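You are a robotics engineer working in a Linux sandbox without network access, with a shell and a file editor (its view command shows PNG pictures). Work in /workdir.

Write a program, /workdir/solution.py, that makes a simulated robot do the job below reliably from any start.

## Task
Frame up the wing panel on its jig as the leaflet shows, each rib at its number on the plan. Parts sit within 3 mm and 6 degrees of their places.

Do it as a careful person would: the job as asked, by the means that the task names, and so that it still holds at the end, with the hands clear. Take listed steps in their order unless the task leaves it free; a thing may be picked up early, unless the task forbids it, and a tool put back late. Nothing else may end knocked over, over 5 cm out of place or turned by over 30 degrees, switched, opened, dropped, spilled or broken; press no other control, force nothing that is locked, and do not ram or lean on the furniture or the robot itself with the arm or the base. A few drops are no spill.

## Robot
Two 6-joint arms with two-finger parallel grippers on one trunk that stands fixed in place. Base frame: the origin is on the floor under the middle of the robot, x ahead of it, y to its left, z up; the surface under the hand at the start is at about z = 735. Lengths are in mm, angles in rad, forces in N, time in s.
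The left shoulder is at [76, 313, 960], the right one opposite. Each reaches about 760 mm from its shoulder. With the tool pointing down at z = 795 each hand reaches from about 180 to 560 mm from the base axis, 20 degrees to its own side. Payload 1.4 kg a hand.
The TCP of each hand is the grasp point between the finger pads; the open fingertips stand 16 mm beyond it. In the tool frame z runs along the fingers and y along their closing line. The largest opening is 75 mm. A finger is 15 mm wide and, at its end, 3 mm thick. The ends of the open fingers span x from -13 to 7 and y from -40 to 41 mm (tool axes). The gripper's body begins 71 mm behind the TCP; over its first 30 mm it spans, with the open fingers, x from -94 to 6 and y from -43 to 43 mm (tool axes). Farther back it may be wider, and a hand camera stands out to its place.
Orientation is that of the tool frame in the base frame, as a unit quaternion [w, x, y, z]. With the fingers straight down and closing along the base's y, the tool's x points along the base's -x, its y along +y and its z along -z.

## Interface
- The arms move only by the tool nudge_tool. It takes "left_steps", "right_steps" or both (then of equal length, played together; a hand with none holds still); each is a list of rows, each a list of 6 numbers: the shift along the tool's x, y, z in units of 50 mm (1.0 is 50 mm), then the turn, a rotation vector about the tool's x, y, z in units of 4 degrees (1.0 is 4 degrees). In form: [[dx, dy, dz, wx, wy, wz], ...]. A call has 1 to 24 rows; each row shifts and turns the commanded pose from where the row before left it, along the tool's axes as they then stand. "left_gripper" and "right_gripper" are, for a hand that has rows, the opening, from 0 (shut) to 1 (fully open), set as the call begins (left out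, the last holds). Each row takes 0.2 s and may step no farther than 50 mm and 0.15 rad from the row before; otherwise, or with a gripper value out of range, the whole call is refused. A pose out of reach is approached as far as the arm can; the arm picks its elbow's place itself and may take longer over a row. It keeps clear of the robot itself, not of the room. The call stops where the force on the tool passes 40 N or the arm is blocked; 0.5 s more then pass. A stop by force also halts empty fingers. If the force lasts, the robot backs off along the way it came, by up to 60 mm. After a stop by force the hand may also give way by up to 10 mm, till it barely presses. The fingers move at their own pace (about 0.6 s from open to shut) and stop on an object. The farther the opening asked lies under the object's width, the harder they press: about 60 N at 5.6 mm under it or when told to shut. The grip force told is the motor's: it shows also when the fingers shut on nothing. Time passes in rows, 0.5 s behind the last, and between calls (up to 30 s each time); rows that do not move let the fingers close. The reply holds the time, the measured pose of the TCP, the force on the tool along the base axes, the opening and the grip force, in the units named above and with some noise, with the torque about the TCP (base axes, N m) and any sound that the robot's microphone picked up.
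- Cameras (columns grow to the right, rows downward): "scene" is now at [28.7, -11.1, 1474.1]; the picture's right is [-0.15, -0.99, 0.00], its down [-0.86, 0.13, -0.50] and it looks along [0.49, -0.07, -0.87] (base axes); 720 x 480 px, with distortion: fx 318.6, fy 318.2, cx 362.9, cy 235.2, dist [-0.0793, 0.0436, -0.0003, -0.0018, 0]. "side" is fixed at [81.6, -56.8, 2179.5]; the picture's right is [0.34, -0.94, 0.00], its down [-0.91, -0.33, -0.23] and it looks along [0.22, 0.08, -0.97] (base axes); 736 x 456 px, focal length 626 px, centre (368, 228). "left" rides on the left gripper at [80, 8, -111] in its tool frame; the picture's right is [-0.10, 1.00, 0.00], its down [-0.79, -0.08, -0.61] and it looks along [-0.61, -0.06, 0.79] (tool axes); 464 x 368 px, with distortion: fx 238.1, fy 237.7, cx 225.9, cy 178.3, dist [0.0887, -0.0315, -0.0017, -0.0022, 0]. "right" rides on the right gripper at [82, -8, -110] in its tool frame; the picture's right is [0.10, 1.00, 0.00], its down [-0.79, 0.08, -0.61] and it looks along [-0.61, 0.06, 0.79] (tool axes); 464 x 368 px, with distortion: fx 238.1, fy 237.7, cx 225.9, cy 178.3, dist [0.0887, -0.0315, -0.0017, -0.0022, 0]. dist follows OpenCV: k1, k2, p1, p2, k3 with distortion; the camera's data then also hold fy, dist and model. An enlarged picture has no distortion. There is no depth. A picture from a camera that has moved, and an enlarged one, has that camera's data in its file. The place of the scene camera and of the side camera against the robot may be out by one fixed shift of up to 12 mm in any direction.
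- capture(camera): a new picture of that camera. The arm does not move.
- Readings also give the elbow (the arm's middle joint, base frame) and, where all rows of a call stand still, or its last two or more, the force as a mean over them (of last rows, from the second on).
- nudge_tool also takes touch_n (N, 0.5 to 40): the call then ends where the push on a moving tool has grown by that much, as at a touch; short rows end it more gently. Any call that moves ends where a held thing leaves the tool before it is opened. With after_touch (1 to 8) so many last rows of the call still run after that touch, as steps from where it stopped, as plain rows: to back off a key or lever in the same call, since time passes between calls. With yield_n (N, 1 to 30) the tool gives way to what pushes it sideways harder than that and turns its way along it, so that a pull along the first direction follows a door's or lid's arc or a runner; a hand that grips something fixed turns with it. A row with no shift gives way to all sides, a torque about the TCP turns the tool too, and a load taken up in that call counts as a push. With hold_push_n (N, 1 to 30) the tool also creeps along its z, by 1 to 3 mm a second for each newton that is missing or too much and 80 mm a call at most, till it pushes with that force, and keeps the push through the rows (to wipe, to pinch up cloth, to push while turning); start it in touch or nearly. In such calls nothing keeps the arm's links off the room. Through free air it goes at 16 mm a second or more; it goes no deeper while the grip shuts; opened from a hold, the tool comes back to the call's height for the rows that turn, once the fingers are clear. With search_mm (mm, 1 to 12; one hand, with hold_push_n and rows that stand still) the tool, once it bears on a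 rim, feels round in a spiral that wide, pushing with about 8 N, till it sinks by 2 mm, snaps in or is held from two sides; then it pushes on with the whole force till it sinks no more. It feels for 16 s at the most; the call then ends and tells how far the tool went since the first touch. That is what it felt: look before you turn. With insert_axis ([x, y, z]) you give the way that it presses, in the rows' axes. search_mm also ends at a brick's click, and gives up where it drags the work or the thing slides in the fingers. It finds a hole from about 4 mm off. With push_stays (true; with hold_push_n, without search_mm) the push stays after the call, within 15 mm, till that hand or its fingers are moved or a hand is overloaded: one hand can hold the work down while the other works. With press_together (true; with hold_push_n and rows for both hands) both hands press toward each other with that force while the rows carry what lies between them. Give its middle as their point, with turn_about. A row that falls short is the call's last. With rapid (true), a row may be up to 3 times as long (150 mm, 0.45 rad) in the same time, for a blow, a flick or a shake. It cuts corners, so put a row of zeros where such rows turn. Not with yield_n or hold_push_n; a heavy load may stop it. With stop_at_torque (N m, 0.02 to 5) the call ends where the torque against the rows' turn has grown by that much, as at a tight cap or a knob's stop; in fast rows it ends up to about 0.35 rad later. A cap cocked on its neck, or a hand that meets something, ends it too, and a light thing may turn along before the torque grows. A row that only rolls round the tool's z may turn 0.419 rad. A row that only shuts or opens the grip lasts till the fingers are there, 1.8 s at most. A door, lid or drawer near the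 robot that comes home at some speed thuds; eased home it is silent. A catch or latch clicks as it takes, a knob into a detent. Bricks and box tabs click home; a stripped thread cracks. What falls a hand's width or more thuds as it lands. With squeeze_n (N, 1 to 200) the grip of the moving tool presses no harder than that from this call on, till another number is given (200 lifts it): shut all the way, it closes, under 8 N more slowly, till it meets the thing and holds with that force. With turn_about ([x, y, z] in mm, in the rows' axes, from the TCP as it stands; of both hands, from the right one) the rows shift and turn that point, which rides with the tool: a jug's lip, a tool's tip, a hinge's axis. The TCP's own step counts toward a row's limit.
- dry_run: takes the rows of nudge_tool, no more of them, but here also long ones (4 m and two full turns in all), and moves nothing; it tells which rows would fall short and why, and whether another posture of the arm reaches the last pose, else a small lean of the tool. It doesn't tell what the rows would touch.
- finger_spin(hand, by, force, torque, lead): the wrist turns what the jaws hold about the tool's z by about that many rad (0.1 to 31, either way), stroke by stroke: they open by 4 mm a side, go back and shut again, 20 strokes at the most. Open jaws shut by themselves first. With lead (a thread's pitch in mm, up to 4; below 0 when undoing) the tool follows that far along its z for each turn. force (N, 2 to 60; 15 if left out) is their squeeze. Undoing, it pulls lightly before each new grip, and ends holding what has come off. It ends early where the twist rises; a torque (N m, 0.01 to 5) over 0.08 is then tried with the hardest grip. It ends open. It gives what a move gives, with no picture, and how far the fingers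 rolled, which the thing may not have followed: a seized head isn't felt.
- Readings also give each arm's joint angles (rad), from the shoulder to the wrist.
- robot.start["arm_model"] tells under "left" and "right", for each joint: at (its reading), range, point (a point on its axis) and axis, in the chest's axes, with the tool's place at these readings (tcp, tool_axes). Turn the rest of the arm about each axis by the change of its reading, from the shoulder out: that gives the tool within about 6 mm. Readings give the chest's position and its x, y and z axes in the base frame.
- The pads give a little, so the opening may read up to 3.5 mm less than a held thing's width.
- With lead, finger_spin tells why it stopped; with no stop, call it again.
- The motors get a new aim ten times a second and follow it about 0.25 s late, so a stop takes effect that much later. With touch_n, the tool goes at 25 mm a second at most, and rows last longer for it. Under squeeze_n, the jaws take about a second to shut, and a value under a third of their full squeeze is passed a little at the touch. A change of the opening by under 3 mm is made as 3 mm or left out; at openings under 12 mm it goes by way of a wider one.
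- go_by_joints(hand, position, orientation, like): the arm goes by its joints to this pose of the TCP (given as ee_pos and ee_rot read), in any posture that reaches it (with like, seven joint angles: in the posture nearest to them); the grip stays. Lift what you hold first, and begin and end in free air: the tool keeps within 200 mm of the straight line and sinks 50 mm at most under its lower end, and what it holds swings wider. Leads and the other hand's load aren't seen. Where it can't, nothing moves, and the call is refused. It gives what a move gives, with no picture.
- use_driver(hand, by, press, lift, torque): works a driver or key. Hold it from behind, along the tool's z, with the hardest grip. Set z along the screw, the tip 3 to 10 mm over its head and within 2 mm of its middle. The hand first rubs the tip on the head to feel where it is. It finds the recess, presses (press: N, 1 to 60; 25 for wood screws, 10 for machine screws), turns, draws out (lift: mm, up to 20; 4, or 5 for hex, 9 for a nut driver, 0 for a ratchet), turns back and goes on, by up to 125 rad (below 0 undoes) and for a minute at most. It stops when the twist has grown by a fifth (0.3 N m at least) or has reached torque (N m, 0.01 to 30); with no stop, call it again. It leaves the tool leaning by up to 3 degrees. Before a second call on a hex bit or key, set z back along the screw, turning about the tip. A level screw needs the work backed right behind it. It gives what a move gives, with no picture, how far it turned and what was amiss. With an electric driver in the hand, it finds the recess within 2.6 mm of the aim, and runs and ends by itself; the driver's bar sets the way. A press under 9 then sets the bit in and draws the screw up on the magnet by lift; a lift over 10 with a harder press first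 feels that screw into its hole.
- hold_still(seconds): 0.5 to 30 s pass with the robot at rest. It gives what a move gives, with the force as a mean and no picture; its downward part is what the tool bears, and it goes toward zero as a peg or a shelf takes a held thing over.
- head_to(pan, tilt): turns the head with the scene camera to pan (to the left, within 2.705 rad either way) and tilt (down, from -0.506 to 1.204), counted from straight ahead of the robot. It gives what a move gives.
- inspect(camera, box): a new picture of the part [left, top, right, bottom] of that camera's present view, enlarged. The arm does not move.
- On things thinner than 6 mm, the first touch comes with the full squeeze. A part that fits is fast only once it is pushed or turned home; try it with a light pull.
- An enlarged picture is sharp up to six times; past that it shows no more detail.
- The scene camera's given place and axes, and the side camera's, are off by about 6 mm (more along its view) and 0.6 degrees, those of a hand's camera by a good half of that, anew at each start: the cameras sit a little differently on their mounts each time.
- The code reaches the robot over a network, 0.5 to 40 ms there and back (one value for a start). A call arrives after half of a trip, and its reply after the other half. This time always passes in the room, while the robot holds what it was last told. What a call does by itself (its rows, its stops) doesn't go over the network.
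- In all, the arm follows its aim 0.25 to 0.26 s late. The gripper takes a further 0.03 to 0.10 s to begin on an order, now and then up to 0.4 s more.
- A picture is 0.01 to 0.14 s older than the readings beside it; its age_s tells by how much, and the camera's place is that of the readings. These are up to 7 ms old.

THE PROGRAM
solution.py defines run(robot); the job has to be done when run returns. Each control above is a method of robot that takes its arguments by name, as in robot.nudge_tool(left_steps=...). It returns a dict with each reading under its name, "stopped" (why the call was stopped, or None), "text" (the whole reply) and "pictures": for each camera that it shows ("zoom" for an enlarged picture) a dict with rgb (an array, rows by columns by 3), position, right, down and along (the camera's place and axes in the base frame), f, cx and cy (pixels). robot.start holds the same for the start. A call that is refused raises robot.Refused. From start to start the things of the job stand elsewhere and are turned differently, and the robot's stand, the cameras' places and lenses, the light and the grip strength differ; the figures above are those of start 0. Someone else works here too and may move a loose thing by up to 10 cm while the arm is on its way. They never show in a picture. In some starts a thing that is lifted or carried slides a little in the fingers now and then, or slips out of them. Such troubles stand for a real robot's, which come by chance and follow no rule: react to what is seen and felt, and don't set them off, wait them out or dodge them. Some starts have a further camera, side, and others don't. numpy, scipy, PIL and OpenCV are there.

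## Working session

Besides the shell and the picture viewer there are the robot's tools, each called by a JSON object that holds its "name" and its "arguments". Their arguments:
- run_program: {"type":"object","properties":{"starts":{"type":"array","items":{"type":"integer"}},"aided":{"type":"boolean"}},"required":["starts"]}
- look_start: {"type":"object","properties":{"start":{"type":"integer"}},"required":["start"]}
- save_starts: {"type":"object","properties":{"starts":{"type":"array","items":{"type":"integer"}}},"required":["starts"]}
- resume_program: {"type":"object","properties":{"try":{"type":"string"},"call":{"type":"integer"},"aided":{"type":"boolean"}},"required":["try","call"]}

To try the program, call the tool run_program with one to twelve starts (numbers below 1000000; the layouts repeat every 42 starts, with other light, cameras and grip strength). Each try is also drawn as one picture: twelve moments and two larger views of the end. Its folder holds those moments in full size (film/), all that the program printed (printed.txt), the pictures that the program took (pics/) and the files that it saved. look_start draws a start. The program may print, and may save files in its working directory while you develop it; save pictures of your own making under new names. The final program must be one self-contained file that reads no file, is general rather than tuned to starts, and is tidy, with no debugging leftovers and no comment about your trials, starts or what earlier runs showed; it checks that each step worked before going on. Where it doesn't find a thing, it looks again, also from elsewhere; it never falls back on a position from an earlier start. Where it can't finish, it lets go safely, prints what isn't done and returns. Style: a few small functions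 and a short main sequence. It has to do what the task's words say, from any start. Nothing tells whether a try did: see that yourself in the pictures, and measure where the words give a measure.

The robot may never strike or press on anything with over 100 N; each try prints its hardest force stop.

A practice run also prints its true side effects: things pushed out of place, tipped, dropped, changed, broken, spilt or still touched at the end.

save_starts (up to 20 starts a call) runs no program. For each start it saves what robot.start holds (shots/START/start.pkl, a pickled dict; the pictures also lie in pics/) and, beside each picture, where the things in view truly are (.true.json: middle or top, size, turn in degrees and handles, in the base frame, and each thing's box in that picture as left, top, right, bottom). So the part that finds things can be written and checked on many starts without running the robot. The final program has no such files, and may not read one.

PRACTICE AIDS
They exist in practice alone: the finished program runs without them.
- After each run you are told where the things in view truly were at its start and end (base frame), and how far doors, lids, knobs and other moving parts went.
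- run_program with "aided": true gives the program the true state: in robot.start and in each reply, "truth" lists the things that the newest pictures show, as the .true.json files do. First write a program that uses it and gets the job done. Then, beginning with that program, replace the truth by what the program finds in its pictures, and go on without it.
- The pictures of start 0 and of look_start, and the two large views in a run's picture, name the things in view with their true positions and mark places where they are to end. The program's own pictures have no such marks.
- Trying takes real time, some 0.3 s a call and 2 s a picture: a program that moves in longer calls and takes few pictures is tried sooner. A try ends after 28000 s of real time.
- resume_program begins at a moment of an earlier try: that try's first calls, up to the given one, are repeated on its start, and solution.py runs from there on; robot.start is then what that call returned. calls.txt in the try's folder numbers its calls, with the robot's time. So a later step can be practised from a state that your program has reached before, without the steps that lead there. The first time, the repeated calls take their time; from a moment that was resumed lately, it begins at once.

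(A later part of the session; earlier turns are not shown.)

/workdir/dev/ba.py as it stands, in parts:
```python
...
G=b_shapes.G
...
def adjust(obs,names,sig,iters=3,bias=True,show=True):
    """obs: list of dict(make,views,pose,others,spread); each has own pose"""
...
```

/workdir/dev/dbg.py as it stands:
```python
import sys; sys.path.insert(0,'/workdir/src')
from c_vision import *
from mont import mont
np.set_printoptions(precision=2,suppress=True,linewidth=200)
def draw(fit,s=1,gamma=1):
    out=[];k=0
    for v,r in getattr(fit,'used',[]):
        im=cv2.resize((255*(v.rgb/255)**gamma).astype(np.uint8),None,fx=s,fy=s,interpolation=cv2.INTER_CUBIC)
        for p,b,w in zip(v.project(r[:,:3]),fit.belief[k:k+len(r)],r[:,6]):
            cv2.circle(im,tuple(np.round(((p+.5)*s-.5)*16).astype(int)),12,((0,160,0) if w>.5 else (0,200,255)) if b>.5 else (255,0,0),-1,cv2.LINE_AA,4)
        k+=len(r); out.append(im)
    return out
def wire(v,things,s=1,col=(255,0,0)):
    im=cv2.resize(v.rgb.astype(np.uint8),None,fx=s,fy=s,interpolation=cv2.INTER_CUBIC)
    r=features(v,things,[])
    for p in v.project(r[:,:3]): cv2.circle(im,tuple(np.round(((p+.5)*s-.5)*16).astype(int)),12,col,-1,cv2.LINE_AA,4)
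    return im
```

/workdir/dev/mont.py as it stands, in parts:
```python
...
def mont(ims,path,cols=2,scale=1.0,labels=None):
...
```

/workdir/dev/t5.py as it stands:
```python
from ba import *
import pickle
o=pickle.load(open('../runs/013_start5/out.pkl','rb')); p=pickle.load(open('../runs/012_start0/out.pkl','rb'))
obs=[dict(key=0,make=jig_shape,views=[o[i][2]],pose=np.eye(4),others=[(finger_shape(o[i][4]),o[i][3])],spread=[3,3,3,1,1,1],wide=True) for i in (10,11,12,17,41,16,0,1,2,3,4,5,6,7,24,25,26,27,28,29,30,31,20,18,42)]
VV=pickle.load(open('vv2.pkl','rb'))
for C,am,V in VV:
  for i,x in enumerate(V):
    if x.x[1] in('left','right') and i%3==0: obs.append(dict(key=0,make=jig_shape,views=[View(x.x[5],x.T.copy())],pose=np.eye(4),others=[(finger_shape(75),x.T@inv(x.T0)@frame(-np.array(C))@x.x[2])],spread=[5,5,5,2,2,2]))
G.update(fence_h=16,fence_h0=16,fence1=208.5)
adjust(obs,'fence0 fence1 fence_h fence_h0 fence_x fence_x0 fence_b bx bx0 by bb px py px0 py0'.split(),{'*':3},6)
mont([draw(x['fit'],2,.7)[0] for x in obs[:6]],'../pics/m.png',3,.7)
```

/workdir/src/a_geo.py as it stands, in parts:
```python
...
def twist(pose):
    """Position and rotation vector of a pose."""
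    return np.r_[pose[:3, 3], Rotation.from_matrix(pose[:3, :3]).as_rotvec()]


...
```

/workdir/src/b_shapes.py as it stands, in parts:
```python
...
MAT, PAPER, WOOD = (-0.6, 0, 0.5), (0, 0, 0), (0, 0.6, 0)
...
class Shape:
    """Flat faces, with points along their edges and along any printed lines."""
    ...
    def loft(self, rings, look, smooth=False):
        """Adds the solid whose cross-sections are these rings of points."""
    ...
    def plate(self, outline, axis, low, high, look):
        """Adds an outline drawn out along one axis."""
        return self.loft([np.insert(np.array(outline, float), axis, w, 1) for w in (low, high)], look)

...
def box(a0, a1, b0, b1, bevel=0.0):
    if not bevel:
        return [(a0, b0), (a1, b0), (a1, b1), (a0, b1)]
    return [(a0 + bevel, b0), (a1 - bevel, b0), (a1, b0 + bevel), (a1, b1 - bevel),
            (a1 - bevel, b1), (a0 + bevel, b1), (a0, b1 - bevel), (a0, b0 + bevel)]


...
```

View /workdir/pics/m.png

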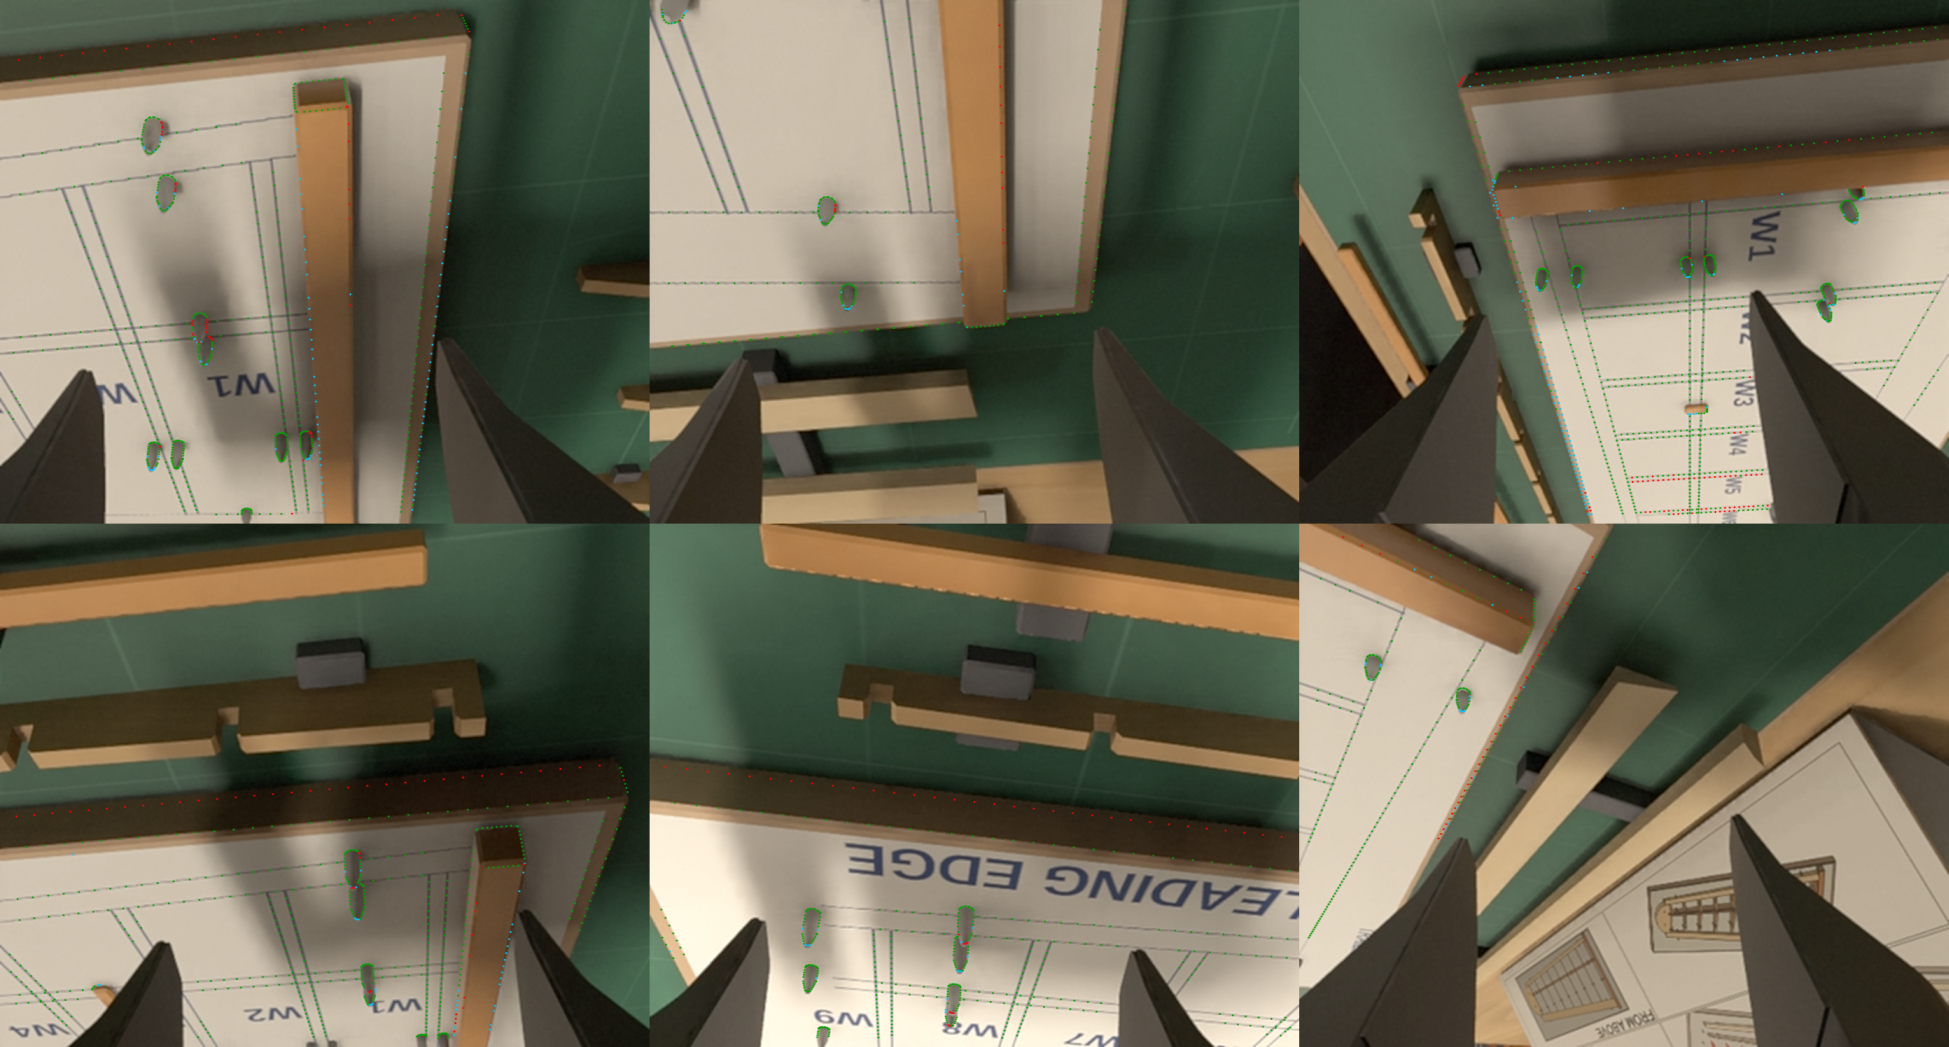

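```bash
cd /workdir/dev; sed -i "s/^G.update.*/G.update(bx=105.5,bx0=-108.5,px0=-103.5,px=100.5,fence_h=12.3,fence_h0=12.3)/; s/^mont.*//" t5.py; python t5.py | tail -1
cat > t6.py <<'E'
from ba import *
import pickle
o=pickle.load(open('../runs/013_start5/out.pkl','rb'))
G.update(fx0=-3.,fx1=3.,ft0=2.5,fx2=-14.,fx3=5.,ft1=7.,fi=0.,fz=0.)
def tips(w):
    s=Shape()
    for side in (-1,1): s.loft([np.insert(box(a,b,side*(w/2+i),side*(w/2+t)),2,z,1) for a,b,i,t,z in ((G['fx0'],G['fx1'],G['fi'],G['ft0'],16),(G['fx2'],G['fx3'],G['fi'],G['ft1'],0))],(-2,0,0))
    s.edges=s.edges[s.edges[:,2]>1]; s.looks[:,0]-=0; return s
paper=Shape().plate(box(-900,900,-900,900),2,-1,0,PAPER)
obs=[dict(key=i,make=lambda i=i:tips(o[i][4]),views=[o[i][2]],pose=o[i][3],others=[(paper,np.eye(4))],spread=[3,3,3,.3,.3,.3],wide=True) for i in (7,8,9,31,32,33)]
adjust(obs,'fx0 ft0 fx2 fx3 ft1 fi'.split(),{'*':3,'fx0':1},8,bias=False)
for x,i in zip(obs,(7,8,9,31,32,33)): print(o[i][4],twist(inv(o[i][3])@x['pose']),x['fit'].support)
ims=[]
for x in obs:
    im=draw(x['fit'],3,.6)[0]; ims.append(im[300:750])
mont(ims[:2]+ims[2:6:3],'../pics/m.png',1,1)
E
python t6.py | tail -8
```

```text
fence0=198.37(0.04), fence1=209.84(0.05), fence_h=11.93(0.14), fence_h0=12.42(0.11), fence_x=97.86(0.12), fence_x0=-100.71(0.06), fence_b=1.19(0.08), bx=107.64(0.06), bx0=-107.76(0.05), by=235.07(0.04), bb=1.18(0.07), px=100.40(0.08), py=230.05(0.05), px0=-103.46(0.04), py0=-230.11(0.08)
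rms,support [0.3  0.89] bias [0. 0. 0.]
fx0=-7.25(0.38), ft0=2.99(0.11), fx2=-21.71(0.44), fx3=3.17(0.35), ft1=5.82(0.24), fi=0.11(0.08)
75.0 [ 3.14 -0.73  1.69 -0.    0.01 -0.01] 0.8872623959529143
40.0 [ 2.96 -0.69  1.93  0.    0.01 -0.01] 0.9003875585465759
10.1 [ 0.41 -1.02  7.01  0.01  0.   -0.01] 0.8850755930456387
75.0 [ 3.95  0.02 -2.84 -0.    0.02 -0.02] 0.8984415417148878
40.0 [ 3.76  0.01 -2.49 -0.    0.01 -0.02] 0.8969118683480974
10.1 [ 2.1   0.03  0.39 -0.    0.01 -0.02] 0.8964443351557136
```

View /workdir/pics/m.png

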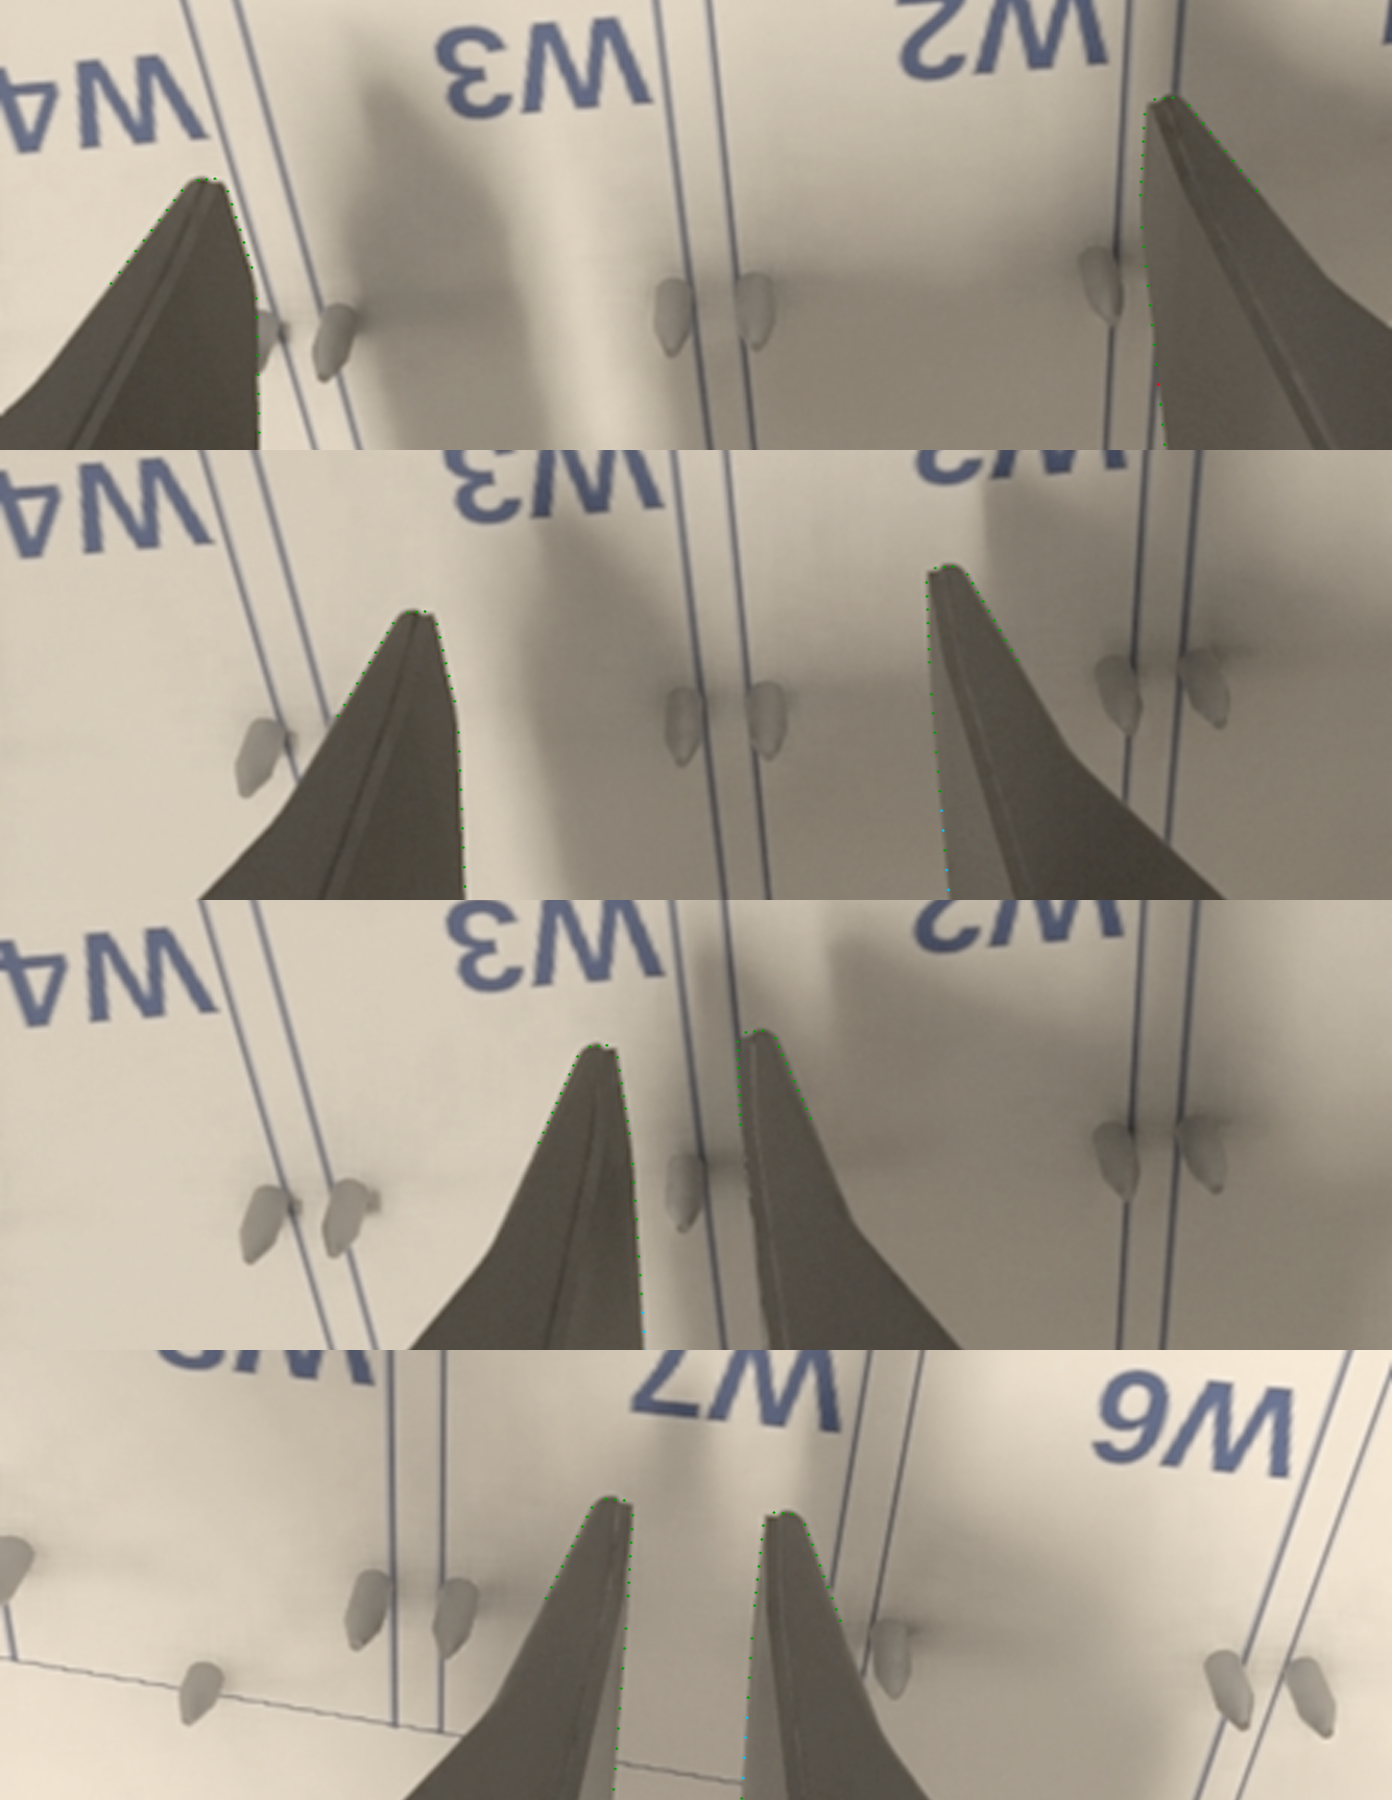

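```bash
cd /workdir; ls; ls src dev; cat src/a_geo.py; cat src/b_shapes.py
```

```text
dev
pics
runs
shots
solution.py
src
start0
dev:
__pycache__
a1.py
a2.py
a3.py
a4.py
ba.py
dbg.py
e2.py
e3.py
e4.py
e5.py
e6.py
e7.py
e8.py
fit0.py
fit1.py
fit2.py
kin.py
lib0.py
mk.sh
mont.py
s1.py
s2.py
s3.py
s4.py
s5.py
s6.py
t1.py
t2.py
t3.py
t4.py
t5.py
t6.py
vis0.py
vv.pkl
vv2.pkl
vv3.pkl

src:
__pycache__
a_geo.py
b_shapes.py
c_vision.py
d_arm.py
import cv2
import numpy as np
from numpy.linalg import inv, norm
from scipy.ndimage import gaussian_filter1d
from scipy.optimize import least_squares
from scipy.spatial.transform import Rotation

# ---------------------------------------------------------------- geometry (mm, rad)

DEG = np.pi / 180
X, Y, Z = np.eye(3)


def frame(shift=(0, 0, 0), turn=(0, 0, 0)):
    """A pose from a position and a rotation vector."""
    pose = np.eye(4)
    pose[:3, :3] = cv2.Rodrigues(np.array(turn, float))[0]
    pose[:3, 3] = shift
    return pose


def twist(pose):
    """Position and rotation vector of a pose."""
    return np.r_[pose[:3, 3], Rotation.from_matrix(pose[:3, :3]).as_rotvec()]


def from_axes(position, axes):
    pose = frame(position)
    u, _, v = np.linalg.svd(np.transpose(axes))
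    pose[:3, :3] = u @ v
    return pose


def carry(pose, points):
    return np.asarray(points, float) @ pose[:3, :3].T + pose[:3, 3]


def gap(a, b):
    """Shift and turn that lead from pose a to pose b, along the outer axes."""
    return np.r_[b[:3, 3] - a[:3, 3], Rotation.from_matrix(b[:3, :3] @ a[:3, :3].T).as_rotvec()]


def unit(v):
    return v / (norm(v, axis=-1, keepdims=True) + 1e-12)


from a_geo import *
# ---------------------------------------------------------------- shapes of the kit

# How a surface looks: its log brightness, log red/blue and log green/red.
MAT, PAPER, WOOD = (-0.6, 0, 0.5), (0, 0, 0), (0, 0.6, 0)
ORANGE, STEEL, HAND = (-0.4, 1.0, -0.3), (-0.7, 0, 0), (np.nan,) * 3


class Shape:
    """Flat faces, with points along their edges and along any printed lines."""

    def __init__(self):
        self.faces, self.normals = [], np.zeros((0, 3))
        self.looks, self.patch = np.zeros((0, 3)), np.zeros(0, int)
        self.edges, self.lines, self.corners = np.zeros((0, 8)), np.zeros((0, 6)), np.zeros((0, 3))

    @staticmethod
    def along(a, b):
        count = int(np.ceil(1.3 * norm(b - a) ** 0.7))
        steps = (np.arange(count)[:, None] + 1) / (count + 1)
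        return np.c_[a + steps * (b - a), np.tile(unit(b - a), (count, 1))]

    def line(self, a, b):
        self.lines = np.r_[self.lines, self.along(np.r_[a, 0.], np.r_[b, 0.])]

    def loft(self, rings, look, smooth=False):
        """Adds the solid whose cross-sections are these rings of points."""
        rings = np.array(rings, float)
        points, first = rings.reshape(-1, 3), len(self.faces)
        index = np.arange(len(points)).reshape(rings.shape[:2])
        loops = [index[0, ::-1], index[-1]]
        loops += [np.array([a[i - 1], a[i], b[i], b[i - 1]])
                  for a, b in zip(index, index[1:]) for i in range(len(a))]
        areas = np.array([np.cross(points[f], points[np.roll(f, -1)]).sum(0) for f in loops])
        normals = unit(areas) * np.sign(sum(a @ points[f[0]] for a, f in zip(areas, loops)))
        owner = {(a, b): first + k for k, f in enumerate(loops) for a, b in zip(f, np.roll(f, -1))}
        for (a, b), face in owner.items():
            if a < b:
                row = self.along(points[a], points[b])
                self.edges = np.r_[self.edges, np.c_[row, np.tile([face, owner[b, a]], (len(row), 1))]]
        self.faces += [points[f] for f in loops]
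        self.normals = np.r_[self.normals, normals]
        self.looks = np.r_[self.looks, np.tile(look, (len(loops), 1))]
        self.patch = np.r_[self.patch, first + np.arange(len(loops)) * (not smooth)]
        self.corners = np.r_[self.corners, points]
        return self

    def plate(self, outline, axis, low, high, look):
        """Adds an outline drawn out along one axis."""
        return self.loft([np.insert(np.array(outline, float), axis, w, 1) for w in (low, high)], look)

    def post(self, x, y, profile, look):
        turn = np.arange(12) * np.pi / 6
        return self.loft([np.c_[x + r * np.cos(turn), y + r * np.sin(turn), z + 0 * turn]
                          for r, z in profile], look, smooth=True)


def box(a0, a1, b0, b1, bevel=0.0):
    if not bevel:
        return [(a0, b0), (a1, b0), (a1, b1), (a0, b1)]
    return [(a0 + bevel, b0), (a1 - bevel, b0), (a1, b0 + bevel), (a1, b1 - bevel),
            (a1 - bevel, b1), (a0 + bevel, b1), (a0, b1 - bevel), (a0, b0 + bevel)]


def slot(at, width, mouth, floor, bevel):
    """Outline of a slot with a bevelled mouth, toward growing first coordinate."""
    lip = mouth + bevel * np.sign(floor - mouth)
    a, b = at - width / 2, at + width / 2
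    return [(a - bevel, mouth), (a, lip), (a, floor), (b, floor), (b, lip), (b + bevel, mouth)]


# The jig's frame: origin in the middle of the plan, x to the trailing edge, y to the root.
G = dict(pin_h=10., pin_s=3.6, pin_te=7.0, pin_le=10.0, pin_web=9.0, pin_tip=7.8, pin_r=2.0, pin_t=0.9, pin_x=17.7, pin_y=4.3, fence0=198.5, fence1=209.3, fence_h=12.3, fence_x=97.4, fence_b=1.0,
         bx=107., bx0=-107., fence_h0=13., by=235., bb=1.5, px=103., py=230.2, px0=-103., py0=-230.2, key_x=5.5, key_y=3., key_h=3., key_b=1.,
         s0x=36.75, s0y=-188.6, s1x=-71.4, s1y=-188.6, t0x=-0.3, t1x=-42.35, t0y=-192.05, t1y=-192.05, leg=2.35, teg=2.35, fence_x0=-100.7,
         nose0=-49.05, nose8=-31.3, tail0=102.8, tail8=64.6, h0=24.6, h8=17.4, f1=.05, f2=.17, f4=.55, f5=0.8, g0=0.71, g1=.83, g2=0.98, g4=0.91, g5=0.64, ht=6.65,
         nw=6.5, nd=5.9, nb=1., sw=4.6, sd0=9.45, sd8=5.6, sb=1.25, cb=1.,
         wl=188., wf=.5, wo=-0.35, wh=6., ww=4.6, wb=1.25, kw=6.6, kd=3.4, kb=1.,
         le_l=192.2, le_h0=17.45, le_h1=12.6, le_n0=9.3, le_n1=6.7, le_w=4.5, le_c=0.049, te_c=-0.105,
         tb_a=46.2, tb_b=34., tb_e=13.0, tb_n0=-16.45, tb_w0=7.0, tb_d0=6.2, tb_n1=35.65, tb_w1=7.0, tb_d1=6.2, tb_x0=-24.4, tb_x1=17.64, tb_y0=-19.0, tb_y1=-19.0, tb_r=2.6, te_l=193.06, te_w=10.94, te_h=7.15, te_t=2., sp_l=186., sp_b=0.75)
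SPAR_X = -34.5


def station(k):
    return 190 - 45.0 * k


def taper(y, root, tip):
    """What is root at the first rib and tip at the last one, at this y."""
    return root + (tip - root) * (station(0) - y) / 360


def leading(y):
    return taper(y, -84.58, -66.81)


def trailing(y):
    return taper(y, 69.28, 31.28)


def jig_shape():
    g = G
    jig = Shape().loft([np.insert(box(g['bx0'] + b, g['bx'] - b, g['by'] - 470 + b, g['by'] - b), 2, z, 1)
                        for b, z in ((0, -12), (0, -g['bb']), (g['bb'], -0.05))], WOOD)
    jig.plate(box(g['px0'], g['px'], g['py0'], g['py']), 2, -0.05, 0, PAPER)
    jig.loft([np.insert(box(g['fence0'], g['fence1'], 0, h, g['fence_b']), 0, x, 1) for x, h in ((g['fence_x0'], g['fence_h0']), (g['fence_x'], g['fence_h']))], ORANGE)
    jig.plate(box(77.5 - g['key_y'], 77.5 + g['key_y'], 0, g['key_h'], g['key_b']), 0, SPAR_X - g['key_x'], SPAR_X + g['key_x'], ORANGE)
    pins = [(g['pin_x'], station(k) + side * g['pin_y']) for k in range(9) for side in (-1, 1)]
    pins += [(g['s0x'], g['s0y']), (g['s1x'], g['s1y']), (g['t0x'], g['t0y']), (g['t1x'], g['t1y'])]
    for y in (167.5, -147.5):
        pins += [(x, y) for x in (SPAR_X - 4.4, SPAR_X + 4.4, leading(y) + g['leg'], leading(y) - 9 - g['leg'],
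                                  trailing(y) - g['teg'], trailing(y) + 22 + g['teg'])]
    for x, y in pins:
        h = g['pin_te'] if x > 25 else g['pin_h'] if x > 10 else g['pin_le'] if x < -60 else g['pin_tip'] if y < -180 else g['pin_web']
        jig.post(x, y, ((g['pin_r'], 0), (g['pin_r'], h - g['pin_s']), (g['pin_t'], h)), STEEL)
    for y in map(station, range(9)):
        for side in (-2.49, 2.49):
            jig.line((leading(y), y + side), (trailing(y), y + side))
    for x in (lambda y: SPAR_X - 2.92, lambda y: SPAR_X + 2.92, leading, lambda y: leading(y) - 9.06,
              trailing, lambda y: trailing(y) + 21.97):
        jig.line((x(190), 190), (x(-175), -175))
    return jig


def rib_shape(k):
    """Origin at the foot of its slot, x to the tail."""
    g = G
    nose, height, depth = (taper(station(k), g[n + '0'], g[n + '8']) for n in ('nose', 'h', 'sd'))
    tail = nose + taper(station(k), 151.86, 96.09)
    top = [(nose + f * (tail - nose), h * height) for f, h in ((0, g['g0']), (g['f1'], g['g1']), (g['f2'], g['g2']), (g['f4'], g['g4']), (g['f5'], g['g5']))]
    top[3:3] = slot(0, g['nw'], height, height - g['nd'], g['nb'])
    c = g['cb']
    foot = [(nose, c), (nose + c, 0)] + slot(0, g['sw'], 0, depth, g['sb']) + [(tail - c, 0), (tail, c)]
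    return Shape().plate(top + [(tail, g['ht'])] + foot[::-1], 1, -2, 2, WOOD)


def web_shape():
    """Origin at the middle of its foot, x to the tip."""
    g = G
    height = lambda x: taper(10 - x, 18.7, 11.4)
    L = g['wl']
    top = [(-L, height(-L))]
    for x in 10 - station(np.arange(9)):
        top += slot(x, g['ww'], height(x), height(x) * g['wf'] + g['wo'], g['wb'])
    foot = [(-L, 0)] + slot(10 - 77.5, g['kw'], 0, g['kd'], g['kb']) + [(L, 0)]
    return Shape().plate(top + [(L, height(L))] + foot[::-1], 1, -2, 2, WOOD)


def strip_shape(sections, half, sweep):
    """A strip along x, from its cross-sections at the root and at the tip; its ends are cut at the angle of sweep."""
    return Shape().loft([[(x + y * np.tan(sweep), y, z) for y, z in section]
                         for x, section in zip((-half, half), sections)], WOOD)


def le_shape():
    g = G
    w = g['le_w']
    return strip_shape([[(-w, 0), (w, 0), (w, h), (-w, n)] for h, n in ((g['le_h0'], g['le_n0']), (g['le_h1'], g['le_n1']))], g['le_l'], g['le_c'])


def te_shape():
    g = G
    w = g['te_w']
    return strip_shape([[(-w, 0), (w, 0), (w, g['te_t']), (-w, g['te_h'])]] * 2, g['te_l'], g['te_c'])


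def spar_shape():
    return Shape().plate(box(-3, 3, 0, 6, G['sp_b']), 0, -G['sp_l'], G['sp_l'], ORANGE)


def tip_shape():
    """Origin at the middle of the foot of its flat side, x along that side to the trailing edge, y to the root."""
    g = G
    turn = np.linspace(0, np.pi, 11)
    outline = [(g['tb_a'], 0), *zip(g['tb_a'] * np.cos(turn), -g['tb_e'] - g['tb_b'] * np.sin(turn)), (-g['tb_a'], 0)]
    outline += slot(g['tb_n0'], g['tb_w0'], 0, -g['tb_d0'], 0)[1:-1] + slot(g['tb_n1'], g['tb_w1'], 0, -g['tb_d1'], 0)[1:-1]
    tip = Shape().plate(outline, 2, 0, 12, WOOD)
    for x, y in ((g['tb_x0'], g['tb_y0']), (g['tb_x1'], g['tb_y1'])):
        tip.post(x, y, ((g['tb_r'], 12), (g['tb_r'], 12.05)), (-1.2, 0.6, 0))
    return tip


def finger_shape(width):
    """Generous outlines of the fingers and the gripper's body, in the tool's frame."""
    hand = Shape().plate(box(-96, 10, -46, 46), 2, -190, -62, HAND)
    for side in (-1, 1):
        hand.loft([np.insert(box(back, 9.0, side * (width / 2 - 0.5), side * (width / 2 + thick)), 2, z, 1)
                   for back, thick, z in ((-12, 5, 18), (-32, 12, -20), (-96, 34, -62))], HAND)
    return hand
```

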